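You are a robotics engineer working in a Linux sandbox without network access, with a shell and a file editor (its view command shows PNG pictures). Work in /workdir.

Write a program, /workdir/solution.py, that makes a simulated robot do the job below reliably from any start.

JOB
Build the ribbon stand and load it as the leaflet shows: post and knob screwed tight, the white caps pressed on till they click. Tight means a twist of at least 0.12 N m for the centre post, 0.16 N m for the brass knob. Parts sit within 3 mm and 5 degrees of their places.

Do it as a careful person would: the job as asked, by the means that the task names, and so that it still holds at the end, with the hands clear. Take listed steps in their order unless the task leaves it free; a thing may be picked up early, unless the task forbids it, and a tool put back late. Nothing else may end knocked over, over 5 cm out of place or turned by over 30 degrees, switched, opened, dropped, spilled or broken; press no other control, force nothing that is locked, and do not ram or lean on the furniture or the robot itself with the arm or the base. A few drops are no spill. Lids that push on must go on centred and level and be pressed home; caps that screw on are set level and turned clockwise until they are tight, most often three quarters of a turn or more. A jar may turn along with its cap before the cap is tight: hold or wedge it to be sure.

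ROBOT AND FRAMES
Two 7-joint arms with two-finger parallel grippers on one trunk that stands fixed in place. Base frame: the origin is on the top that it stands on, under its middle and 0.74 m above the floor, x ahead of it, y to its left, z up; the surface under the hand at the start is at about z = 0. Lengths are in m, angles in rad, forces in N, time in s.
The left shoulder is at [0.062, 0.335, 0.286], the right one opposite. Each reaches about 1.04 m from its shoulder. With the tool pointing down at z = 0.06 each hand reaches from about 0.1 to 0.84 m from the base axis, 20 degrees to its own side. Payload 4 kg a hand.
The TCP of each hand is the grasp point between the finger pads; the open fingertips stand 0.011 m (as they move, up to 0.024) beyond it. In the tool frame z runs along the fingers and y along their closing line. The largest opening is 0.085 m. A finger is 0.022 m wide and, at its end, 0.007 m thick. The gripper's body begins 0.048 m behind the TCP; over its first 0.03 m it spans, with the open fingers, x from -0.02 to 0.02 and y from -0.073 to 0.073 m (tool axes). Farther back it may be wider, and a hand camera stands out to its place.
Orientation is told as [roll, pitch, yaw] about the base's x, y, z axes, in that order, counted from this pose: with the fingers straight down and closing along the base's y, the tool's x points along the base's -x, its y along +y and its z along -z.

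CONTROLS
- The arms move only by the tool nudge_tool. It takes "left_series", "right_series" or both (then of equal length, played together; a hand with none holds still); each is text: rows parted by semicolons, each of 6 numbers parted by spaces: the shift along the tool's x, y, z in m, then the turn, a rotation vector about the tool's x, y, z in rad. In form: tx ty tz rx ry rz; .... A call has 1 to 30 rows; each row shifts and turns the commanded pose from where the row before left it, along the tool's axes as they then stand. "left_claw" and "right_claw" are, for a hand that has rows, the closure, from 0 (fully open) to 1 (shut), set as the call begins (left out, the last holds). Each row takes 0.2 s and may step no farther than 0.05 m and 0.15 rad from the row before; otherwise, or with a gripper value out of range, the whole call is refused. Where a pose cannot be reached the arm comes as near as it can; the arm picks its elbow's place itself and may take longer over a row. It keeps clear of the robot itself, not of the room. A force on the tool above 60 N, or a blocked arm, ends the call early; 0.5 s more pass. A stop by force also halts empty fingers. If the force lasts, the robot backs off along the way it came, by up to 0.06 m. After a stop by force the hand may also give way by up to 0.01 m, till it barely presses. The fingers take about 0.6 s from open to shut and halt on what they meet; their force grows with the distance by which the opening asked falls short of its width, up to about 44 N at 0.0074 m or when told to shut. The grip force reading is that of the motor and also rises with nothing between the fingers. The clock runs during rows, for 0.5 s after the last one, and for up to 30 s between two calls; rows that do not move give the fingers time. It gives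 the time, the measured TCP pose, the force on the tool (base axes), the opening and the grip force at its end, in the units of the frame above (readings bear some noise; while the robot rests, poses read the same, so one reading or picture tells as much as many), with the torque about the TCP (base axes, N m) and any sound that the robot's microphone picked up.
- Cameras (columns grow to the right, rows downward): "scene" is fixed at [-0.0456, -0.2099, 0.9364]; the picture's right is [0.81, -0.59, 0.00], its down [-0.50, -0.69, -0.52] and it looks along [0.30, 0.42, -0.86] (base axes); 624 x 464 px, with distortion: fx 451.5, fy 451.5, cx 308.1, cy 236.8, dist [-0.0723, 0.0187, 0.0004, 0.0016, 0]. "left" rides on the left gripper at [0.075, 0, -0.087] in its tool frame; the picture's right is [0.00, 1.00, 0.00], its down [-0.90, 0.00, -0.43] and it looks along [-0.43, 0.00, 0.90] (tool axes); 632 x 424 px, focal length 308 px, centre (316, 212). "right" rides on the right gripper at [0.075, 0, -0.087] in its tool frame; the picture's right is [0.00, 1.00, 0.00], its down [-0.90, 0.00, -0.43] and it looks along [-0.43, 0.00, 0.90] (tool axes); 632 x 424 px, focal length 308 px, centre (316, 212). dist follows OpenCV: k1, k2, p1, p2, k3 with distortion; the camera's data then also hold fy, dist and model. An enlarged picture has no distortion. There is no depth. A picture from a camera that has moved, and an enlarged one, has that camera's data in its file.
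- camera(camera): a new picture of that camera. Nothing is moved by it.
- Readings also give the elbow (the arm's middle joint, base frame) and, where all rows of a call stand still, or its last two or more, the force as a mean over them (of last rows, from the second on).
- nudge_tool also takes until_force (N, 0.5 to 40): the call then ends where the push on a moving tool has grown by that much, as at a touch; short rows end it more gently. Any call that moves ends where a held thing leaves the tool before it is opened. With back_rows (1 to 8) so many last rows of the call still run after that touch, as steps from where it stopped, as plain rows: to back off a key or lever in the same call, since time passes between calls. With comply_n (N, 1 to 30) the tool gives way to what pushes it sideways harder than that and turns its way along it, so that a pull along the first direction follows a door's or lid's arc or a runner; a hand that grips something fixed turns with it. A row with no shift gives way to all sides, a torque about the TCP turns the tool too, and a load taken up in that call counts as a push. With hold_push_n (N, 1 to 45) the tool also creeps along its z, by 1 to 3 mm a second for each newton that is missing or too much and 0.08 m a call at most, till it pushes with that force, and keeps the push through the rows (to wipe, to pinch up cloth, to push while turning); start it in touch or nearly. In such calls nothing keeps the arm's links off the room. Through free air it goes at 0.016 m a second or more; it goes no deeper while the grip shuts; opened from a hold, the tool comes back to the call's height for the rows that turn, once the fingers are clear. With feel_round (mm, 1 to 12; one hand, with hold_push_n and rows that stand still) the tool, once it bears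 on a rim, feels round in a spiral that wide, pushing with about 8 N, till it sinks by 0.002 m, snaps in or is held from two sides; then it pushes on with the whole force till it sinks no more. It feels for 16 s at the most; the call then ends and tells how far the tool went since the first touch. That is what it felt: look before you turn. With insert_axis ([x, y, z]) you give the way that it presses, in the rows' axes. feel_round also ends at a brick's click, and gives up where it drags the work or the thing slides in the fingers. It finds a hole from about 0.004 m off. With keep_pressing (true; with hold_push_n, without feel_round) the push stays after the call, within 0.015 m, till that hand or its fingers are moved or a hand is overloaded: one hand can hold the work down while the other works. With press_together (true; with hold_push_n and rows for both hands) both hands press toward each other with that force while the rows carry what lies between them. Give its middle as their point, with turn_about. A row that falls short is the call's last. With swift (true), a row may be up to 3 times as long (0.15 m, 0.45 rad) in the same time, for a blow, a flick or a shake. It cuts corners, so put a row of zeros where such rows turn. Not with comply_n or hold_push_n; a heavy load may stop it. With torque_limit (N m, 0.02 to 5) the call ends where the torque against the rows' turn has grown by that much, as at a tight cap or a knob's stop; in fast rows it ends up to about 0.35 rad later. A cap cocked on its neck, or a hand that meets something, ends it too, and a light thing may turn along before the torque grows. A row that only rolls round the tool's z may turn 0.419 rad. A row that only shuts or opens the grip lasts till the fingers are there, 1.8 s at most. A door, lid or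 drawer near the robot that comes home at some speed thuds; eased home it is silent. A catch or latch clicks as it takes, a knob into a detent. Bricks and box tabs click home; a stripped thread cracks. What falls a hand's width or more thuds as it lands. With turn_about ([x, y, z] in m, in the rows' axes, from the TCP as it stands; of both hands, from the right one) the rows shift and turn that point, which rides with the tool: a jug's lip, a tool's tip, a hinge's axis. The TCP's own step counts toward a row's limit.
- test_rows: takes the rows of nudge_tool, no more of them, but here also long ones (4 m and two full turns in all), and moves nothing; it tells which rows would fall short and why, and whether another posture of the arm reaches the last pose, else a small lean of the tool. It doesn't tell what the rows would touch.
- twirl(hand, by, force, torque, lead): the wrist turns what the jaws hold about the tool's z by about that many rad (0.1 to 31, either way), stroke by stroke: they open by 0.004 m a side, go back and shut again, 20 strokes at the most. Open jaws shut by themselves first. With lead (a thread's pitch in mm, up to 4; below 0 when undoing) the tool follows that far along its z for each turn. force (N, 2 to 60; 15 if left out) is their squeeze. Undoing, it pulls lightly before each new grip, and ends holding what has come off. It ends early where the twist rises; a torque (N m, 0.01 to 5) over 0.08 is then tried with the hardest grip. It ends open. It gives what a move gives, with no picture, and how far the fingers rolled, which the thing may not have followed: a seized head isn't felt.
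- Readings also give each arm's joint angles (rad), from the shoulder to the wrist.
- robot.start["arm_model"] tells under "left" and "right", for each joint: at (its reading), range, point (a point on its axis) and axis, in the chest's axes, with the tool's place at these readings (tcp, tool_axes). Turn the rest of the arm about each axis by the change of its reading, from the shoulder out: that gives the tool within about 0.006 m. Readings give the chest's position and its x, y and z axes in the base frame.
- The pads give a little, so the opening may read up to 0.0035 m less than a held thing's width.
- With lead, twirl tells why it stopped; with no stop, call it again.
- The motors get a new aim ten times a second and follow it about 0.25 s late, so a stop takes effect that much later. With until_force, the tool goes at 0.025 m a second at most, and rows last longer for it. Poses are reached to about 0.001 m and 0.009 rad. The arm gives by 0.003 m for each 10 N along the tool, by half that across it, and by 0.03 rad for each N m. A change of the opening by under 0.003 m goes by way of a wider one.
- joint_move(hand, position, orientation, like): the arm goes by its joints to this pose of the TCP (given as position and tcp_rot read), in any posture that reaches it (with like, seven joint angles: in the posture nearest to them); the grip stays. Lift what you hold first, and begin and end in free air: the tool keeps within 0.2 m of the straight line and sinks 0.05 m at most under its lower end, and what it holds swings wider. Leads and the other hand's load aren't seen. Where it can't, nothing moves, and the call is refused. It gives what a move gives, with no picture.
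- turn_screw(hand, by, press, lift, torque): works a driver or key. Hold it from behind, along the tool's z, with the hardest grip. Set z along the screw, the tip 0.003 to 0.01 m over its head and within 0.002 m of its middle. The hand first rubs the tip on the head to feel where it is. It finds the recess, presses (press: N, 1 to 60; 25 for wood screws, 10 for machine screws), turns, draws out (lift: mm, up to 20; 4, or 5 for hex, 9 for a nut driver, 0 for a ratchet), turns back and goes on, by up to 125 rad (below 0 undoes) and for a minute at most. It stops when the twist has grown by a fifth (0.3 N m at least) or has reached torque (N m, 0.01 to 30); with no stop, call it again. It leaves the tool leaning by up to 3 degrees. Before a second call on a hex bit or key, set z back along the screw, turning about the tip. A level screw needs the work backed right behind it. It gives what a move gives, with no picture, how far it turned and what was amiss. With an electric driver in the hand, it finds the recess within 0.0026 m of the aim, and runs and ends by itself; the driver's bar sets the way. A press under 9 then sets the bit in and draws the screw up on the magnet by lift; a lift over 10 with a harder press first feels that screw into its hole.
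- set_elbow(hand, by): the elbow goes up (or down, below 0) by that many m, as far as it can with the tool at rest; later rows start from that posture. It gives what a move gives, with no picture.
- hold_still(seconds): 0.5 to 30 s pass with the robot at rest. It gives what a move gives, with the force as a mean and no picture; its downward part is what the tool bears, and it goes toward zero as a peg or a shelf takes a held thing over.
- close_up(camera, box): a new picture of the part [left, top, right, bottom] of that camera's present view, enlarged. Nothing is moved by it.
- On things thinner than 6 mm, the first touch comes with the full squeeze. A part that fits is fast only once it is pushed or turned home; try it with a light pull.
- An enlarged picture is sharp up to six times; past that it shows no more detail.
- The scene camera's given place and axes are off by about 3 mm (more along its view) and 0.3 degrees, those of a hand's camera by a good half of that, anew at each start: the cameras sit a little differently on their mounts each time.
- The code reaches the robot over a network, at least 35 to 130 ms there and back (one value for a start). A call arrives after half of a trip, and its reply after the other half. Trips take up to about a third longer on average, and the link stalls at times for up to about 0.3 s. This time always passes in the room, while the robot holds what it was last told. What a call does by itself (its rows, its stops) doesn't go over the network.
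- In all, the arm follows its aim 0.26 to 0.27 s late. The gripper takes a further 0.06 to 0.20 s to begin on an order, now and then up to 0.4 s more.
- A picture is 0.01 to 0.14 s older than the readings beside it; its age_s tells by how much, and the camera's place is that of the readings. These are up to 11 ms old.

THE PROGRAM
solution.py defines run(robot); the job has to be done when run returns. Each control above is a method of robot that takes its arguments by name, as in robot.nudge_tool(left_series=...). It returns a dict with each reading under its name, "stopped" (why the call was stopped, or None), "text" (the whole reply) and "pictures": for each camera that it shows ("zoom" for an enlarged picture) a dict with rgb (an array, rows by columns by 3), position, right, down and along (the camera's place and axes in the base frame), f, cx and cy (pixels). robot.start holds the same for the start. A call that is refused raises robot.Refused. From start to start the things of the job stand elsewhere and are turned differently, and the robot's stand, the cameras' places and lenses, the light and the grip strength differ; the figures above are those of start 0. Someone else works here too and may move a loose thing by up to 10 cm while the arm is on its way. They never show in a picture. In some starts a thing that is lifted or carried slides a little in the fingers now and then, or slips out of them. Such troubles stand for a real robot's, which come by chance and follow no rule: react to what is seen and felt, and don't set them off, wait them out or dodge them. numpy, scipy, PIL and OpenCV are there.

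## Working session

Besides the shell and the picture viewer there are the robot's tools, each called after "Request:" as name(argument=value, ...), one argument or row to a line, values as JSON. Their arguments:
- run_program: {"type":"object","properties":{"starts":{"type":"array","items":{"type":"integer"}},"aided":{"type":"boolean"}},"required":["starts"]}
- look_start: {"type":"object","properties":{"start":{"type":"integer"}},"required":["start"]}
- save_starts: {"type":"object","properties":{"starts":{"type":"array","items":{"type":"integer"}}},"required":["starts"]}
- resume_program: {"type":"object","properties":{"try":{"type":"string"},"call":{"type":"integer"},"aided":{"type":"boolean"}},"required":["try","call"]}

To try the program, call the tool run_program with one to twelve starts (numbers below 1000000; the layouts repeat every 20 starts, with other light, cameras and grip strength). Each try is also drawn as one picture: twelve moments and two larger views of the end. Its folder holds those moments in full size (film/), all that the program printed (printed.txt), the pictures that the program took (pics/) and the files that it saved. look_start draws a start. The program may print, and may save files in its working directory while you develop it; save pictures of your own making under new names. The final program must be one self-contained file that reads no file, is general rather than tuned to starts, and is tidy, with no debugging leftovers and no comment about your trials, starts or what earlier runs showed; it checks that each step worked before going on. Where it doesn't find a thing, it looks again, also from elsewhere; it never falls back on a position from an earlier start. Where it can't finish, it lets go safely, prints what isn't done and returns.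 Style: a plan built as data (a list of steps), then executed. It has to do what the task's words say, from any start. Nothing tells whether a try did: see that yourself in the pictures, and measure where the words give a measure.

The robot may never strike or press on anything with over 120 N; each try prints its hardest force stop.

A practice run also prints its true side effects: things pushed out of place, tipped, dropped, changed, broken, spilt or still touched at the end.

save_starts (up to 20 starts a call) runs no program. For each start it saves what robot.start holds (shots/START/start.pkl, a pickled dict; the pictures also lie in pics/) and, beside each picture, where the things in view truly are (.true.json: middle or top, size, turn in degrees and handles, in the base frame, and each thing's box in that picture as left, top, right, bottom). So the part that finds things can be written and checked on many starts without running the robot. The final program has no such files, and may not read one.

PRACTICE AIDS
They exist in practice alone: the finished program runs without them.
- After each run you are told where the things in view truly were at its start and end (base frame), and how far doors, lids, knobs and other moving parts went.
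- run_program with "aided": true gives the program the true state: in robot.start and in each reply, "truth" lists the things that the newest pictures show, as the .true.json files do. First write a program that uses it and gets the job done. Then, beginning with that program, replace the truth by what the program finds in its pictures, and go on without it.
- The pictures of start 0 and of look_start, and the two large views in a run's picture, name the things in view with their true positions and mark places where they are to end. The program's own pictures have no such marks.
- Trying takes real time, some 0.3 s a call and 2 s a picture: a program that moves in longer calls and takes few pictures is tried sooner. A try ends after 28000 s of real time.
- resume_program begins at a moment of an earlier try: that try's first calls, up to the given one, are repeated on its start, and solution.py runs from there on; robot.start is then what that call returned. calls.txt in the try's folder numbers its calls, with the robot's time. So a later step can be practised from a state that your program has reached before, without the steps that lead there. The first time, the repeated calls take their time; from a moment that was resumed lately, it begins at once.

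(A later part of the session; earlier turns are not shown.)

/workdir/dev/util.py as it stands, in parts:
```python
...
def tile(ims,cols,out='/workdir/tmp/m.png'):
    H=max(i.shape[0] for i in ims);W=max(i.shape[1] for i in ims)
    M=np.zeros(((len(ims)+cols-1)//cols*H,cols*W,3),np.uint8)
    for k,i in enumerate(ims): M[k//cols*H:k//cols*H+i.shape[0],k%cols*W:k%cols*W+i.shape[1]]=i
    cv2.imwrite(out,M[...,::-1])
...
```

View /workdir/tmp/m.png

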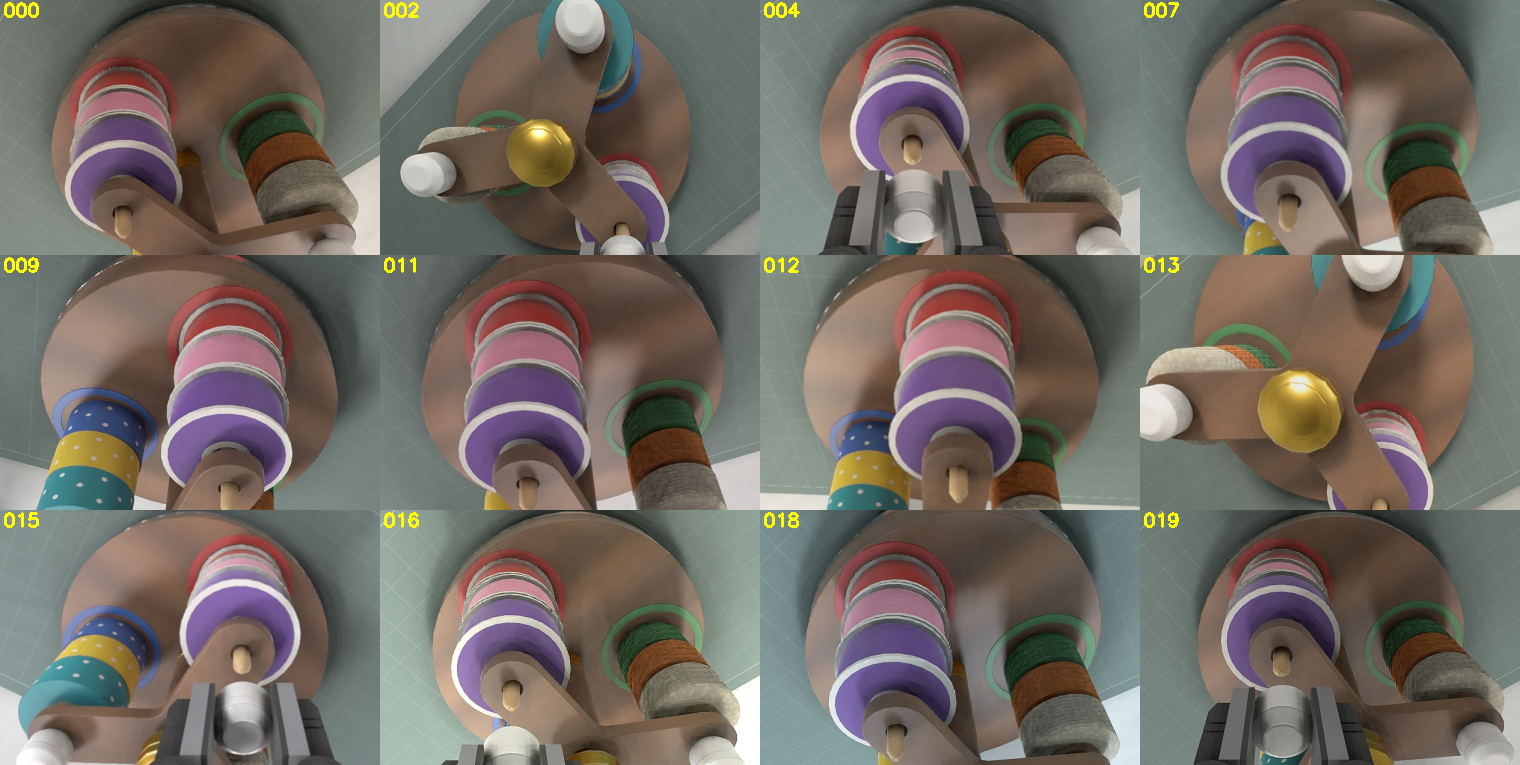

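```bash
cd /workdir; cat src/50*
```

```text
# ---------------------------------------------------------------- the arms

UPPER_ARM, FOREARM, HAND_LENGTH = 0.4208, 0.3143, 0.3095
STEADY = 0.6                # seconds for the hand to come to rest before a picture
HIGHEST = 0.3               # the TCP stays at or below this height
CLEARANCE = 0.015           # kept from all things on the way


class Arm:
    def __init__(self, robot, side):
        self.robot, self.side, self.sign = robot, side, 1 if side == 'left' else -1
        self.reply = robot.start
        chest = Pose(np.array(robot.start['chest position']), np.array(robot.start['chest axes']).T)
        first, second = robot.start['arm_model'][side]['point'][:2]
        self.shoulder = chest.world(at_height(first, second[2]))
        self.lens = Lens(np.full(3, 150, np.float32))
        self.part = self.held = None        # what it holds, and that part's pose in the tool's frame
        self.taken = None                   # that pose at the grasp, or just after the part last slid
        self.trail = []                     # the poses from which it has set out so far
        self.clicked = False

    def reading(self, name):
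        return np.array(self.reply[f'{self.side}_{name}'], float)

    @property
    def pose(self):
        return Pose(self.reading('position'), Rotation.from_euler('xyz', self.reading('tcp_rot')).as_matrix() @ DOWN)

    @property
    def width(self):
        return round(float(self.reading('gripper_width')), 3)

    def balls(self):
        hand = hand_balls(self.width)
        return hand if self.part is None else np.r_[hand, self.part.balls(self.held)]

    def rest(self, middle):
        """Where it waits, out of the way of work around this y."""
        aside = np.clip(middle - 0.6 - self.shoulder[1], 0.24 * self.sign, 0.24)
        return Pose(at_height(self.shoulder, 0.28) + 0.32 * toward(np.arcsin(aside / 0.32)), attitude(0.))

    def posture(self, pose):
        """The plain joint angles for this pose: the elbow up and the upper arm not twisted."""
        wrist = pose.world([0, 0, -HAND_LENGTH]) - self.shoulder
        reach, swing = np.linalg.norm(wrist), heading_of(wrist)
        elbow = np.arccos(np.clip((reach ** 2 - UPPER_ARM ** 2 - FOREARM ** 2) / (2 * UPPER_ARM * FOREARM), -1, 1))
        lift = np.arccos(wrist[2] / reach) - np.arctan2(FOREARM * np.sin(elbow), UPPER_ARM + FOREARM * np.cos(elbow))
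        hand = (turn(UP * swing) @ turn([0, lift + elbow, 0])).T @ pose.R
        twist, bend, roll = heading_of(hand[:, 2]), np.arccos(min(hand[2, 2], 1)), -heading_of(hand[2])
        return np.array([-self.sign * swing, lift, 0, elbow, self.sign * twist, bend, self.sign * roll])

    def poses_at(self, postures):
        """The hand's poses for a table of plain joint angles."""
        swing, lift, _, elbow, twist, bend, roll = (postures * [-self.sign, 1, 1, 1, self.sign, 1, self.sign]).T
        upper, fore = (Rotation.from_euler('ZY', np.c_[swing, pitch]) for pitch in (lift, lift + elbow))
        hand = fore * Rotation.from_euler('ZYZ', np.c_[twist, bend, roll + np.pi])
        places = self.shoulder + upper.apply(UP * UPPER_ARM) + fore.apply(UP * FOREARM) + hand.apply(UP * HAND_LENGTH)
        return list(map(Pose, places, hand.as_matrix()))

    def strain(self, pose):
        """A cost for working near the arm's limits; infinite beyond them."""
        swing, _, _, elbow, twist, bend, roll = np.abs(self.posture(pose))
        if swing > 2.2 or not 0.47 < elbow < 2.5 or twist > 1.9 or not 0.35 < bend < 1.95 or roll > 2.9:
            return np.inf
        if apart(np.linspace(self.shoulder, pose.world([0, 0, -HAND_LENGTH]), 20), MAST).min() < 0.085:
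            return np.inf
        return 0.1 * (roll / 2.75) ** 4 + 0.3 * max(0, 1 - elbow)

    def stopovers(self, end):
        """Poses above one end of a way, and farther out in the open, that the way may pass through."""
        outward = self.shoulder + 0.33 * toward(heading_of(end.p - self.shoulder))
        heights = [*np.arange(end.p[2] + 0.04, HIGHEST - 0.02, 0.05), HIGHEST]
        poses = [Pose(at_height(end.p, z), end.R) for z in heights]
        poses += [Pose(at_height(place, z), attitude(end.heading))
                  for place in (end.p, outward, (0.3, end.p[1])) for z in (0.14, 0.22, HIGHEST)]
        return [pose for pose in poses if self.strain(pose) < np.inf]

    def route(self, goal, blocks, room):
        """Postures between which straight moves of the joints lead to the goal, with this room to spare; or None."""
        balls, ends = self.balls(), (self.pose, goal)
        postures = np.array([self.posture(pose) for pose in (*ends, *self.stopovers(ends[0]), *self.stopovers(goal))])
        at_ends = [(end, gaps(end, balls, blocks) - 0.002) for end in ends]
        wanted = np.min([gaps(end.shifted(2 * room * UP), balls, blocks) - 0.004 for end in ends], 0).clip(max=room)

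        def is_clear(pose):
            allowed = [gap + 0.3 * np.linalg.norm(pose.p - end.p) for end, gap in at_ends]
            return (pose.world([0, 0, -HAND_LENGTH])[2] < HIGHEST + HAND_LENGTH + 0.02
                    and (gaps(pose, balls, blocks) >= np.min([wanted, *allowed], 0)).all())

        @lru_cache(None)
        def is_free(leg):
            poses = self.poses_at(np.linspace(*postures[list(leg)], int(lengths[leg] / 0.025) + 3)[1:-1])
            return all(map(is_clear, poses[4::9] + poses))

        lengths = np.linalg.norm((postures[:, None] - postures) * [1, 1, 1, 1, 0.7, 0.7, 0.3], axis=2)
        costs = lengths + 0.15
        while True:
            to_go, onward = dijkstra(costs, indices=1, return_predecessors=True)
            if to_go[0] == np.inf:
                return None
            way = [0]
            while way[-1] != 1:
                way.append(onward[way[-1]])
            blocked = next((leg for leg in zip(way, way[1:]) if not is_free(leg)), None)
            if blocked is None:
                return postures[way]
            costs[blocked] = costs[blocked[::-1]] = np.inf

    # -- moving

    def call(self, control, **arguments):
        """Runs a control; returns why it was stopped, if it was."""
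        try:
            self.reply = getattr(self.robot, control)(**arguments)
        except self.robot.Refused as refusal:
            raise NoWay(f'the robot refused a move ({refusal})') from refusal
        self.clicked |= any(sound in str(self.reply.get('heard')) for sound in ('snap', 'click'))
        if self.part is not None and self.width < self.part.kind.width - 0.007:
            lost, self.part, self.held = self.part, None, None
            lost.pose, lost.last_seen = None, self.pose.p
            raise Mishap(f'the {lost.name} slipped out of the fingers')
        return self.reply['stopped']

    def send(self, rows, **options):
        for first in range(0, len(rows), 30):
            series = ';'.join(' '.join(f'{x:.6f}' for x in row) for row in rows[first:first + 30])
            stopped = self.call('nudge_tool', **{self.side + '_series': series}, **options)
            if stopped:
                return stopped
        return None

    def shift(self, by):
        """Moves in a straight line through free air."""
        goal, count = self.pose.p + by, int(np.linalg.norm(by) / 0.02) + 1
        stopped = self.send([np.r_[by @ self.pose.R / count, 0, 0, 0]] * count)
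        if stopped or np.linalg.norm(self.pose.p - goal) > 0.015:
            raise Mishap(stopped or 'the hand fell short of its aim')

    def settle(self, goal, point=(0, 0, 0)):
        """Goes to a goal nearby so that a point of the tool's frame is closely in place, as seen from above."""
        aim = goal
        for _ in range(3):
            try:
                self.swing_to(aim, self.reading('joint angles'))
            except NoWay:           # close to the robot itself, only straight moves are allowed
                self.shift(goal.world(point) - self.pose.world(point))
            error = at_height(goal.world(point) - self.pose.world(point), 0)
            if np.linalg.norm(error) < 0.0007:
                break
            aim = aim.shifted(0.7 * error)

    def feel(self, by, force, step):
        """Goes straight until it meets that force; tells whether it did."""
        count = int(np.linalg.norm(by) / step) + 1
        return bool(self.send([np.r_[by @ self.pose.R / count, 0, 0, 0]] * count, until_force=force))

    def lower(self, depth, force, step=0.0015):
        return self.feel(-UP * max(depth, 0), force, step)

    def set_fingers(self, width):
        self.send([np.zeros(6)], **{self.side + '_claw': float(np.clip(1 - width / OPEN, 0, 1))})

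    def twirl(self, by, torque):
        return self.call('twirl', hand=self.side, by=by, force=20., torque=torque, lead=THREAD_PITCH)

    def snug(self, by):
        """Gives what is between the open fingers a slow turn, as twirl may end with a slight turn back."""
        width = self.width
        self.set_fingers(0.)
        self.send([[0, 0, 0, 0, 0, 0.02]] * round(by / 0.02), torque_limit=0.32)
        self.set_fingers(width)

    def swing_to(self, pose, like=None):
        """Goes by the joints, into the plain posture or one like the given."""
        like = self.posture(pose) if like is None else like
        stopped = self.call('joint_move', hand=self.side, position=pose.p.tolist(), like=like.tolist(),
                            orientation=Rotation.from_matrix(pose.R @ DOWN).as_euler('xyz').tolist())
        if stopped:
            raise Mishap(stopped)

    def untwist(self):
        """Turns the upper arm back, in small steps and with the hand in its place, where it has wandered round."""
        pose, now = self.pose, self.reading('joint angles')
        for share in np.linspace(0, 1, int(abs(now[2]) / 0.3 + 0.5) + 1)[1:]:
            self.swing_to(pose, now + share * wrapped(self.posture(pose) - now))

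    def swing_along(self, route, goal):
        """Passes through the postures of a route, in short moves that cannot stray from it."""
        self.untwist()
        stops = []
        for here, there in zip(route, route[1:]):
            stops += list(np.linspace(here, there, int((np.abs(there - here) / ([0.7] * 6 + [2.5])).max()) + 2)[1:])
        for pose, like in zip([*self.poses_at(np.array(stops))[:-1], goal], stops):
            self.swing_to(pose, like)

    # -- looking

    def picture(self, data):
        return Picture(data, self.lens, [self.pose.world(block) for block in finger_blocks(self.width)])

    def look(self):
        self.call('hold_still', seconds=STEADY)
        return self.picture(self.robot.camera(camera=self.side)['pictures'][self.side])

    def zoom(self, points, border):
        """An enlarged picture of these points with a border round them."""
        self.call('hold_still', seconds=STEADY)
        first = self.robot.start['pictures'][self.side]
        size = np.array(first['rgb'].shape[1::-1])
        seen = self.pose.carrying(CAMERA).local(points)
        depth = np.maximum(seen[:, 2:], 0.04)
        low, high = (size / 2 + first['f'] * (seen[:, :2] + side * border) / depth for side in (-1, 1))
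        box = np.r_[np.clip(low.min(0), 0, size - 40), np.clip(high.max(0), 40, size)]
        data = self.robot.close_up(camera=self.side, box=box.astype(int).tolist())['pictures']['zoom']
        shrink = min(1., 4500 * depth.mean() / data['f'])
        rgb = cv2.resize(np.asarray(data['rgb'], np.uint8), None, fx=shrink, fy=shrink, interpolation=cv2.INTER_AREA)
        return self.picture({**data, 'rgb': rgb, **{key: data[key] * shrink for key in ('f', 'cx', 'cy')}})
```

View /workdir/runs/047_start1007/film.png

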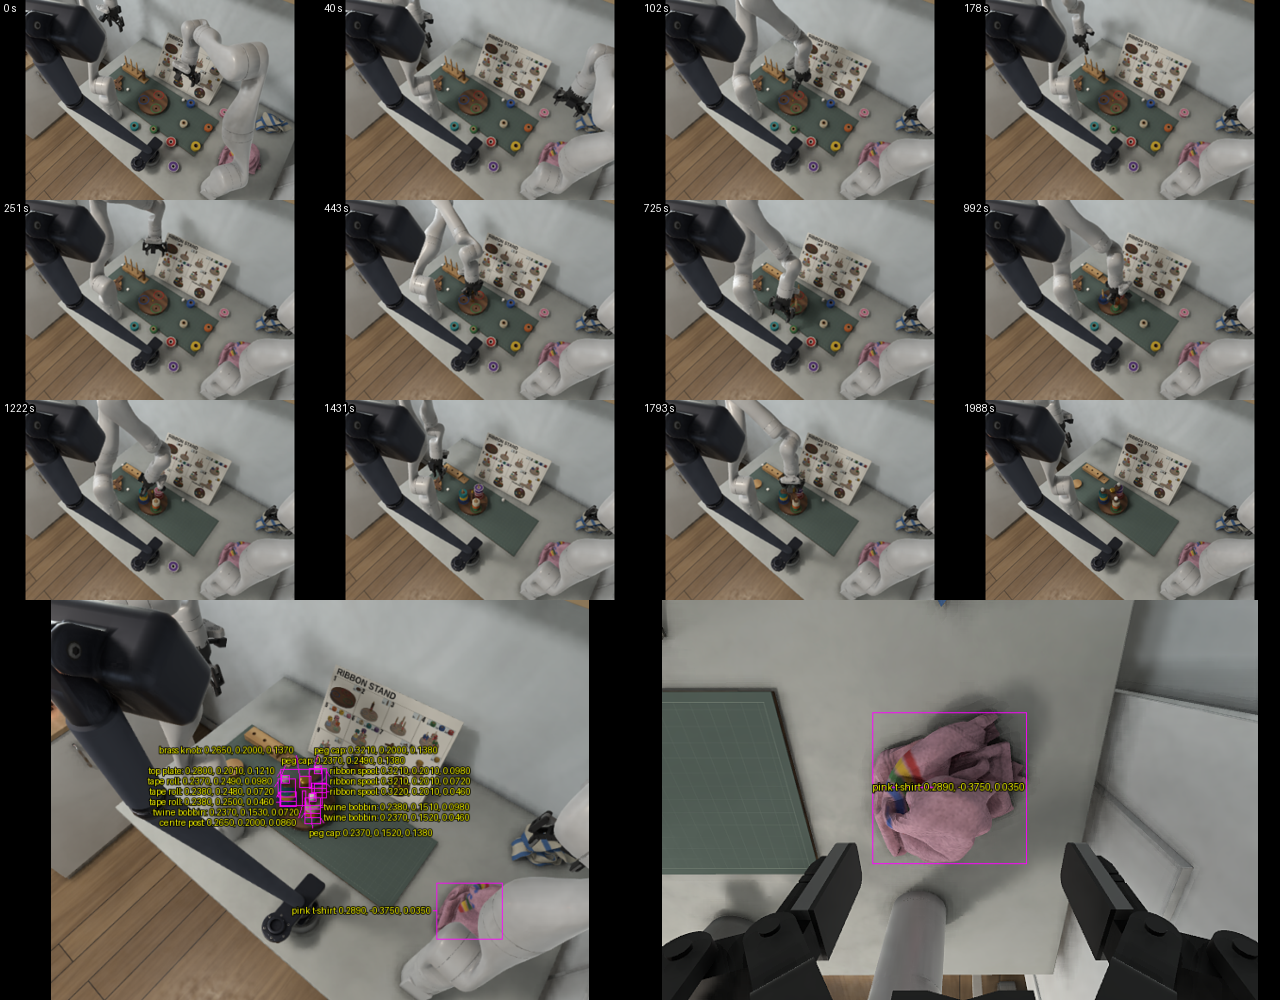

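View /workdir/runs/047_start1015/film.png

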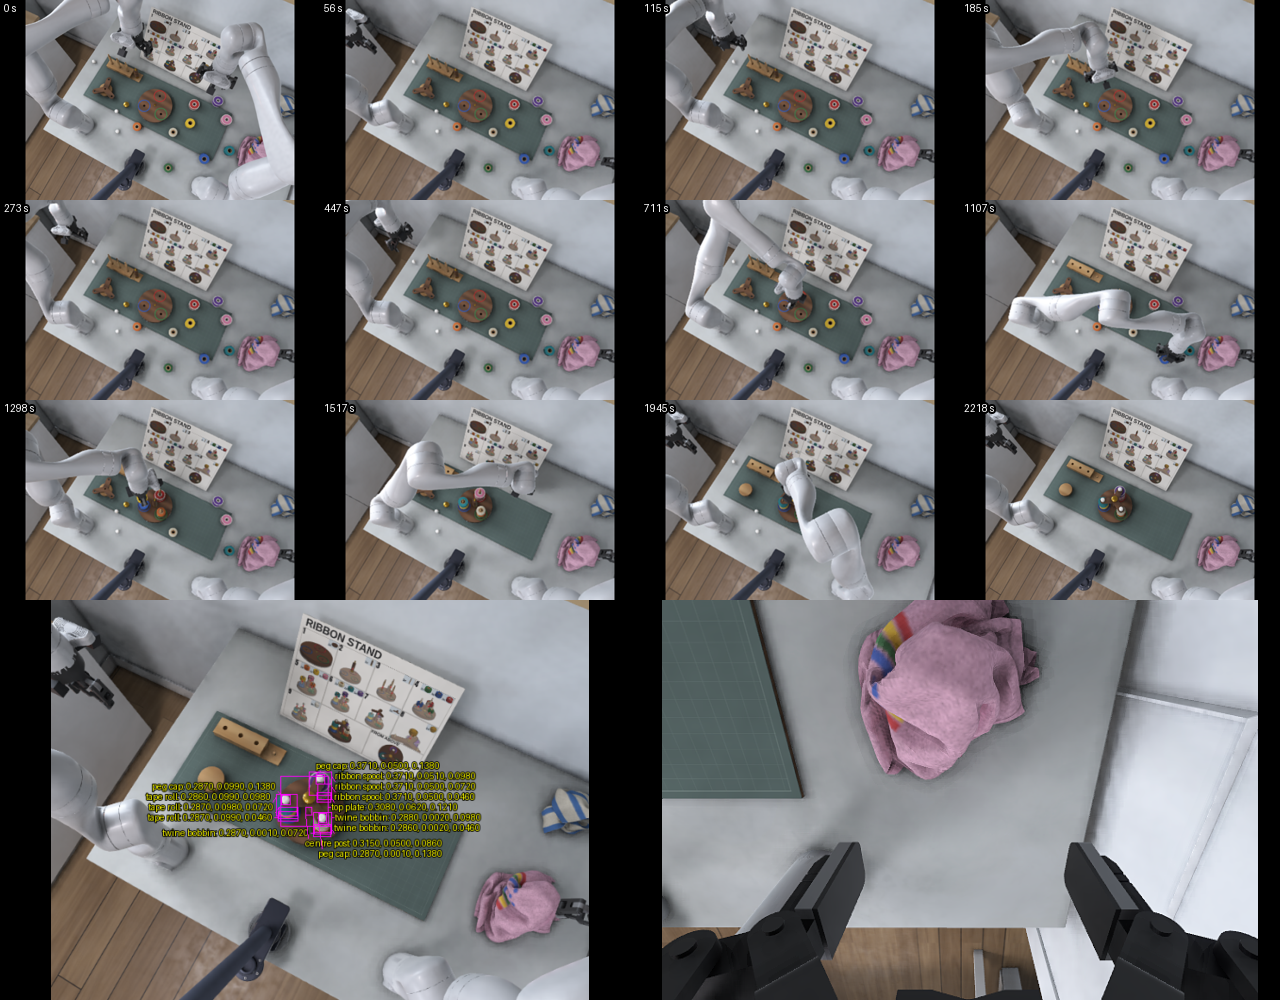

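```bash
cd /workdir; cat > dev/last.py <<'EOF'
import sys,glob,cv2,numpy as np
sys.path.insert(0,'/workdir/dev')
from util import tile
ims=[]
for d in sorted(glob.glob('/workdir/runs/%03d_*'%int(sys.argv[1]))):
    im=cv2.imread(sorted(glob.glob(d+'/film/*.png'))[-1])[20:400,120:560]
    im=cv2.resize(im,None,fx=1.05,fy=1.05,interpolation=cv2.INTER_CUBIC); im=(255*(im/255)**0.8).astype(np.uint8)
    cv2.putText(im,d[-4:],(3,16),0,0.6,(0,255,255),2); ims.append(im[...,::-1])
tile(ims,4)
EOF
python dev/last.py 47; cp tmp/m.png tmp/ends47.png; cat tmp/sheet.py; ls runs/047_start1015/pics | grep png | wc -l; ls runs/047_start1015/pics | grep png | tr '\n' ' '; echo; ls runs/047_start1007/pics | grep png | head -60 | tr '\n' ' '
```

```text
import cv2,numpy as np,sys,glob
d=sys.argv[1]; ims=[]
for k in sys.argv[2:]:
  for f in sorted(glob.glob('%s/pics/%s_*.png'%(d,k))):
    im=cv2.imread(f); s=min(380/im.shape[1],280/im.shape[0]); im=cv2.resize(im,None,fx=s,fy=s,interpolation=cv2.INTER_AREA)
    M=np.zeros((260,380,3),np.uint8); im=im[:260,:380]; M[:im.shape[0],:im.shape[1]]=im; cv2.putText(M,f.split('/')[-1][:-4],(3,14),0,0.5,(255,0,255),1); ims.append(M)
while len(ims)%4: ims.append(0*ims[0])
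cv2.imwrite('tmp/m.png',np.vstack([np.hstack(ims[i:i+4]) for i in range(0,len(ims),4)]))
226
000_left.png 000_right.png 000_scene.png 004_right.png 007_right.png 011_right.png 014_right.png 020_left.png 023_left.png 027_left.png 030_left.png 039_right.png 043_right.png 049_right.png 054_right.png 066_left.png 070_left.png 073_left.png 077_left.png 081_left.png 085_left.png 089_left.png 093_left.png 097_left.png 1002_zoom.png 1008_zoom.png 100_left.png 1021_zoom.png 1024_zoom.png 1028_zoom.png 1036_zoom.png 1038_zoom.png 1047_zoom.png 1050_zoom.png 1054_zoom.png 1057_zoom.png 105_left.png 1061_zoom.png 1069_zoom.png 1071_zoom.png 1080_zoom.png 1083_zoom.png 1086_zoom.png 1089_zoom.png 108_zoom.png 1093_zoom.png 1101_zoom.png 1103_right.png 1105_zoom.png 1113_zoom.png 1116_zoom.png 112_zoom.png 115_zoom.png 118_zoom.png 124_zoom.png 133_zoom.png 139_zoom.png 142_zoom.png 148_zoom.png 154_zoom.png 157_zoom.png 160_left.png 164_zoom.png 167_zoom.png 170_zoom.png 175_zoom.png 178_zoom.png 182_zoom.png 186_zoom.png 189_left.png 193_zoom.png 196_zoom.png 199_zoom.png 202_zoom.png 207_zoom.png 210_zoom.png 213_left.png 217_zoom.png 220_zoom.png 223_zoom.png 227_zoom.png 230_zoom.png 233_zoom.png 236_zoom.png 239_left.png 243_zoom.png 246_zoom.png 250_zoom.png 258_zoom.png 260_zoom.png 269_zoom.png 272_zoom.png 291_zoom.png 294_zoom.png 299_zoom.png 305_zoom.png 309_zoom.png 319_zoom.png 321_zoom.png 330_zoom.png 333_zoom.png 337_zoom.png 340_zoom.png 344_zoom.png 354_zoom.png 356_zoom.png 365_zoom.png 368_zoom.png 371_zoom.png 374_zoom.png 378_zoom.png 386_zoom.png 388_zoom.png 397_zoom.png 400_zoom.png 405_zoom.png 408_zoom.png 413_zoom.png 419_zoom.png 422_zoom.png 426_zoom.png 429_left.png 432_zoom.png 435_zoom.png 440_zoom.png 448_zoom.png 450_zoom.png 465_zoom.png 469_zoom.png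 473_zoom.png 477_zoom.png 483_zoom.png 493_zoom.png 495_zoom.png 511_zoom.png 515_zoom.png 519_zoom.png 522_zoom.png 528_zoom.png 536_zoom.png 538_zoom.png 553_zoom.png 557_zoom.png 561_zoom.png 564_zoom.png 569_zoom.png 577_zoom.png 579_zoom.png 592_zoom.png 596_zoom.png 600_zoom.png 603_zoom.png 607_zoom.png 616_zoom.png 618_zoom.png 631_zoom.png 634_zoom.png 639_zoom.png 642_zoom.png 647_zoom.png 655_zoom.png 657_zoom.png 671_zoom.png 675_zoom.png 679_zoom.png 682_zoom.png 686_zoom.png 694_zoom.png 696_zoom.png 707_zoom.png 710_zoom.png 714_zoom.png 720_zoom.png 724_zoom.png 733_zoom.png 735_zoom.png 747_zoom.png 750_zoom.png 754_zoom.png 757_zoom.png 761_zoom.png 771_zoom.png 773_left.png 775_zoom.png 786_zoom.png 789_zoom.png 792_zoom.png 795_zoom.png 802_zoom.png 811_zoom.png 813_right.png 815_zoom.png 822_zoom.png 824_right.png 826_zoom.png 832_zoom.png 834_right.png 836_zoom.png 842_zoom.png 844_zoom.png 852_zoom.png 863_zoom.png 866_right.png 869_zoom.png 872_zoom.png 876_zoom.png 885_zoom.png 887_zoom.png 895_zoom.png 898_zoom.png 902_zoom.png 905_zoom.png 909_zoom.png 917_zoom.png 919_zoom.png 927_zoom.png 930_zoom.png 951_zoom.png 954_zoom.png 958_zoom.png 961_zoom.png 964_zoom.png 973_zoom.png 979_zoom.png 990_zoom.png 993_zoom.png 
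000_left.png 000_right.png 000_scene.png 004_right.png 007_right.png 011_right.png 014_right.png 019_left.png 023_left.png 026_left.png 030_left.png 037_right.png 041_right.png 046_right.png 052_right.png 061_left.png 065_left.png 070_left.png 075_left.png 083_zoom.png 089_zoom.png 095_zoom.png 098_zoom.png 1000_zoom.png 1003_zoom.png 1007_zoom.png 1011_zoom.png 1020_zoom.png 1022_zoom.png 1030_zoom.png 1033_zoom.png 103_zoom.png 112_zoom.png 116_zoom.png 123_zoom.png 127_zoom.png 139_zoom.png 143_left.png 147_zoom.png 150_zoom.png 153_zoom.png 159_zoom.png 168_zoom.png 170_zoom.png 179_zoom.png 182_zoom.png 203_zoom.png 206_zoom.png 212_zoom.png 218_zoom.png 222_zoom.png 232_zoom.png 234_zoom.png 243_zoom.png 246_zoom.png 251_zoom.png 254_zoom.png 259_zoom.png 270_zoom.png 272_zoom.png 
```

View /workdir/tmp/ends47.png

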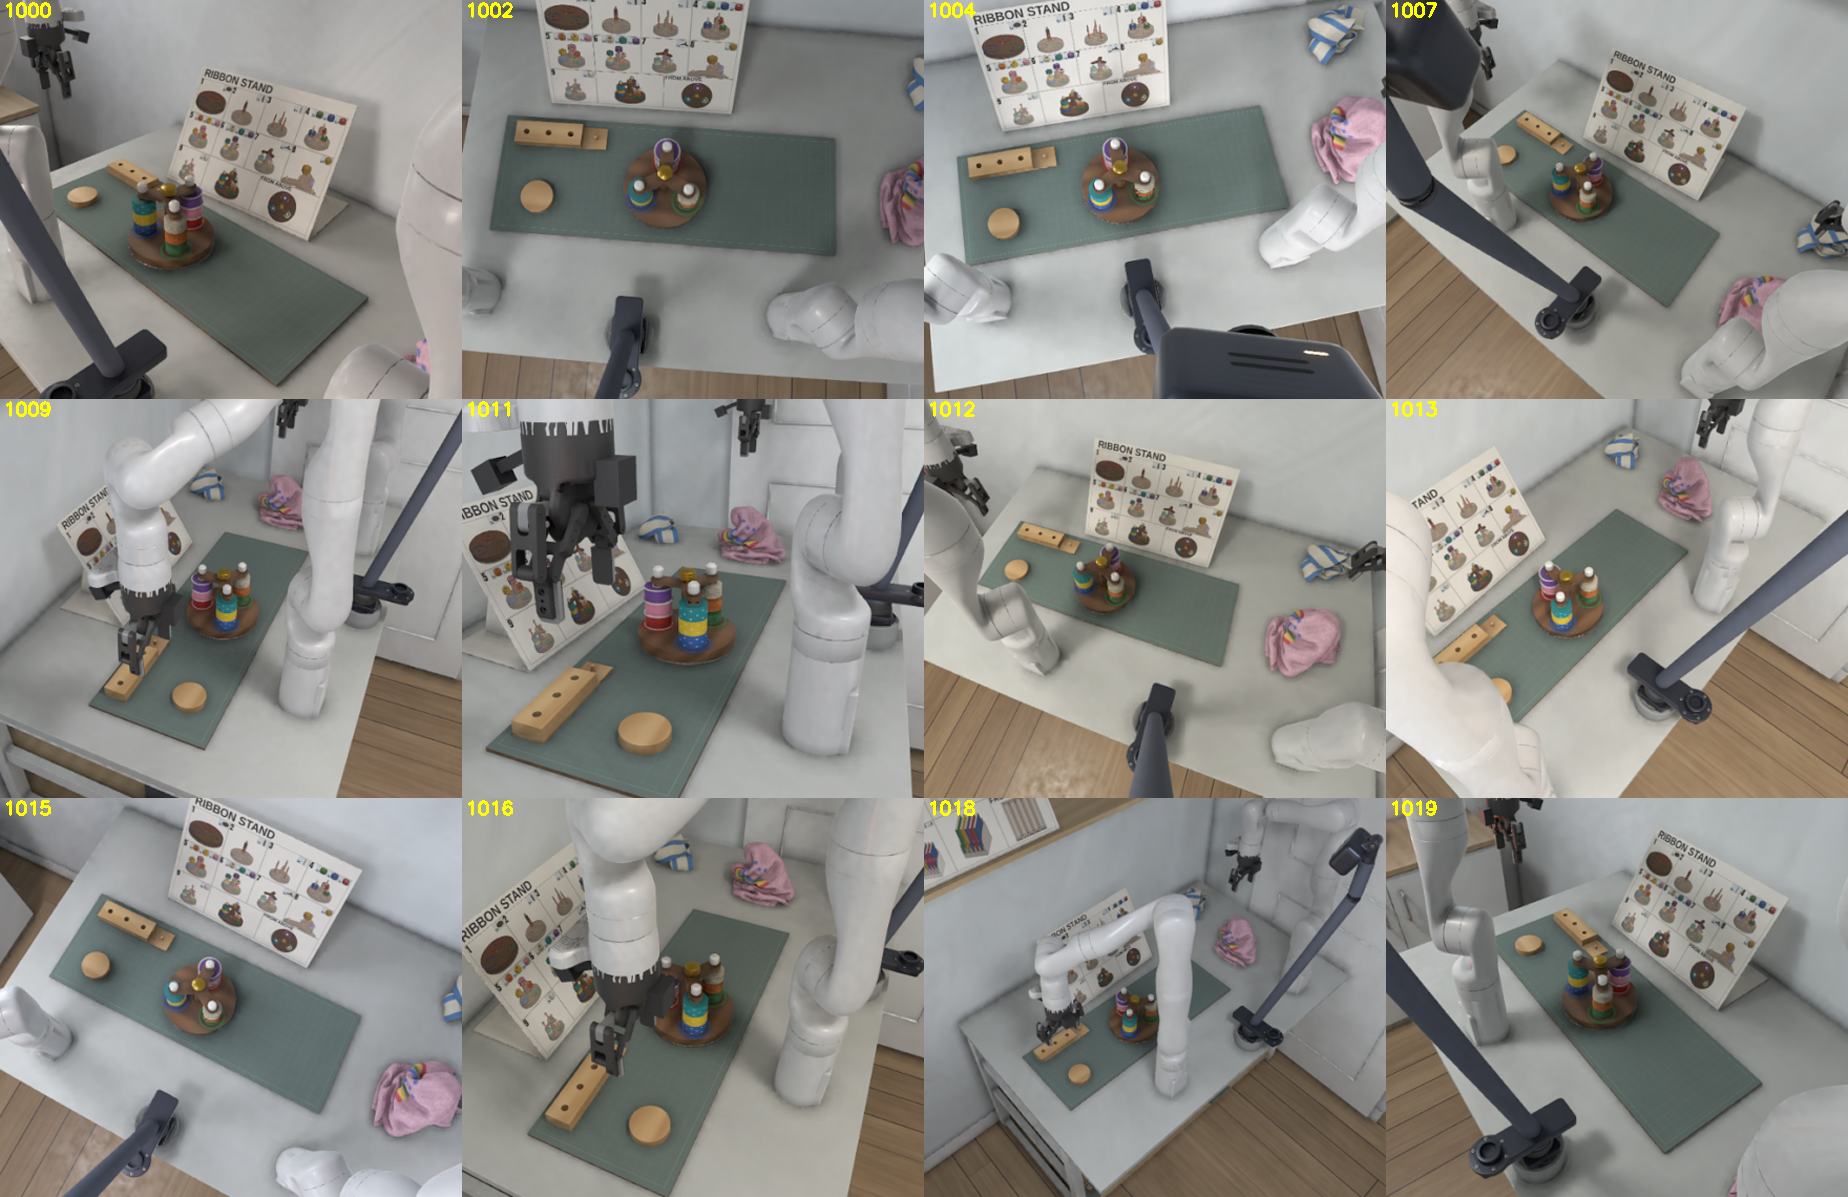

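```bash
cd /workdir && python tmp/sheet.py runs/047_start1015 802 811 813 815 822 824 826 832 834 836 842 844 852 863 866 869 872 876 885 887 && cp tmp/m.png tmp/s1015.png; python tmp/sheet.py runs/047_start1007 112 116 123 127 139 143 147 150 153 159 168 170 && cp tmp/m.png tmp/s1007.png; sed -n 755,835p runs/047_start1015/calls.txt | tr '\n' ';'
```

```text
755 1583.9 s joint_move;756 1585.1 s hold_still;757 1585.2 s close_up;758 1586.5 s hold_still;759 1586.6 s camera;760 1593.1 s hold_still;761 1593.2 s close_up;762 1594.8 s joint_move;763 1596.4 s nudge_tool;764 1597.2 s nudge_tool;765 1598.0 s nudge_tool;766 1599.3 s hold_still;767 1599.4 s close_up;768 1600.6 s hold_still;769 1600.8 s camera;770 1606.9 s hold_still;771 1607.0 s close_up;772 1608.5 s joint_move;773 1610.3 s nudge_tool;774 1611.1 s nudge_tool;775 1611.9 s nudge_tool;776 1613.2 s hold_still;777 1613.2 s close_up;778 1614.5 s hold_still;779 1614.7 s camera;780 1620.2 s hold_still;781 1620.3 s close_up;782 1622.0 s joint_move;783 1623.8 s nudge_tool;784 1624.6 s nudge_tool;785 1625.5 s nudge_tool;786 1626.7 s hold_still;787 1626.8 s close_up;788 1628.0 s hold_still;789 1628.1 s close_up;790 1629.9 s joint_move;791 1631.8 s nudge_tool;792 1632.7 s nudge_tool;793 1633.5 s nudge_tool;794 1635.1 s hold_still;795 1635.9 s nudge_tool;796 1637.1 s hold_still;797 1637.2 s close_up;798 1639.4 s joint_move;799 1645.1 s joint_move;800 1646.7 s joint_move;801 1649.3 s nudge_tool;802 1650.9 s hold_still;803 1651.9 s nudge_tool;804 1653.4 s nudge_tool;805 1656.0 s joint_move;806 1657.6 s nudge_tool;807 1658.8 s hold_still;808 1658.9 s close_up;809 1661.8 s joint_move;810 1662.9 s hold_still;811 1663.0 s camera;812 1665.8 s joint_move;813 1667.0 s hold_still;814 1667.1 s close_up;815 1669.8 s joint_move;816 1671.0 s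 hold_still;817 1671.1 s close_up;818 1673.3 s nudge_tool;819 1676.1 s joint_move;820 1677.3 s hold_still;821 1677.4 s close_up;822 1679.2 s nudge_tool;823 1680.1 s joint_move;824 1681.3 s nudge_tool;825 1682.2 s nudge_tool;826 1684.4 s joint_move;827 1686.6 s joint_move;828 1687.8 s hold_still;829 1687.9 s close_up;830 1689.2 s hold_still;831 1689.3 s close_up;832 1691.0 s joint_move;833 1695.5 s nudge_tool;834 1696.5 s nudge_tool;835 1697.6 s nudge_tool;
```

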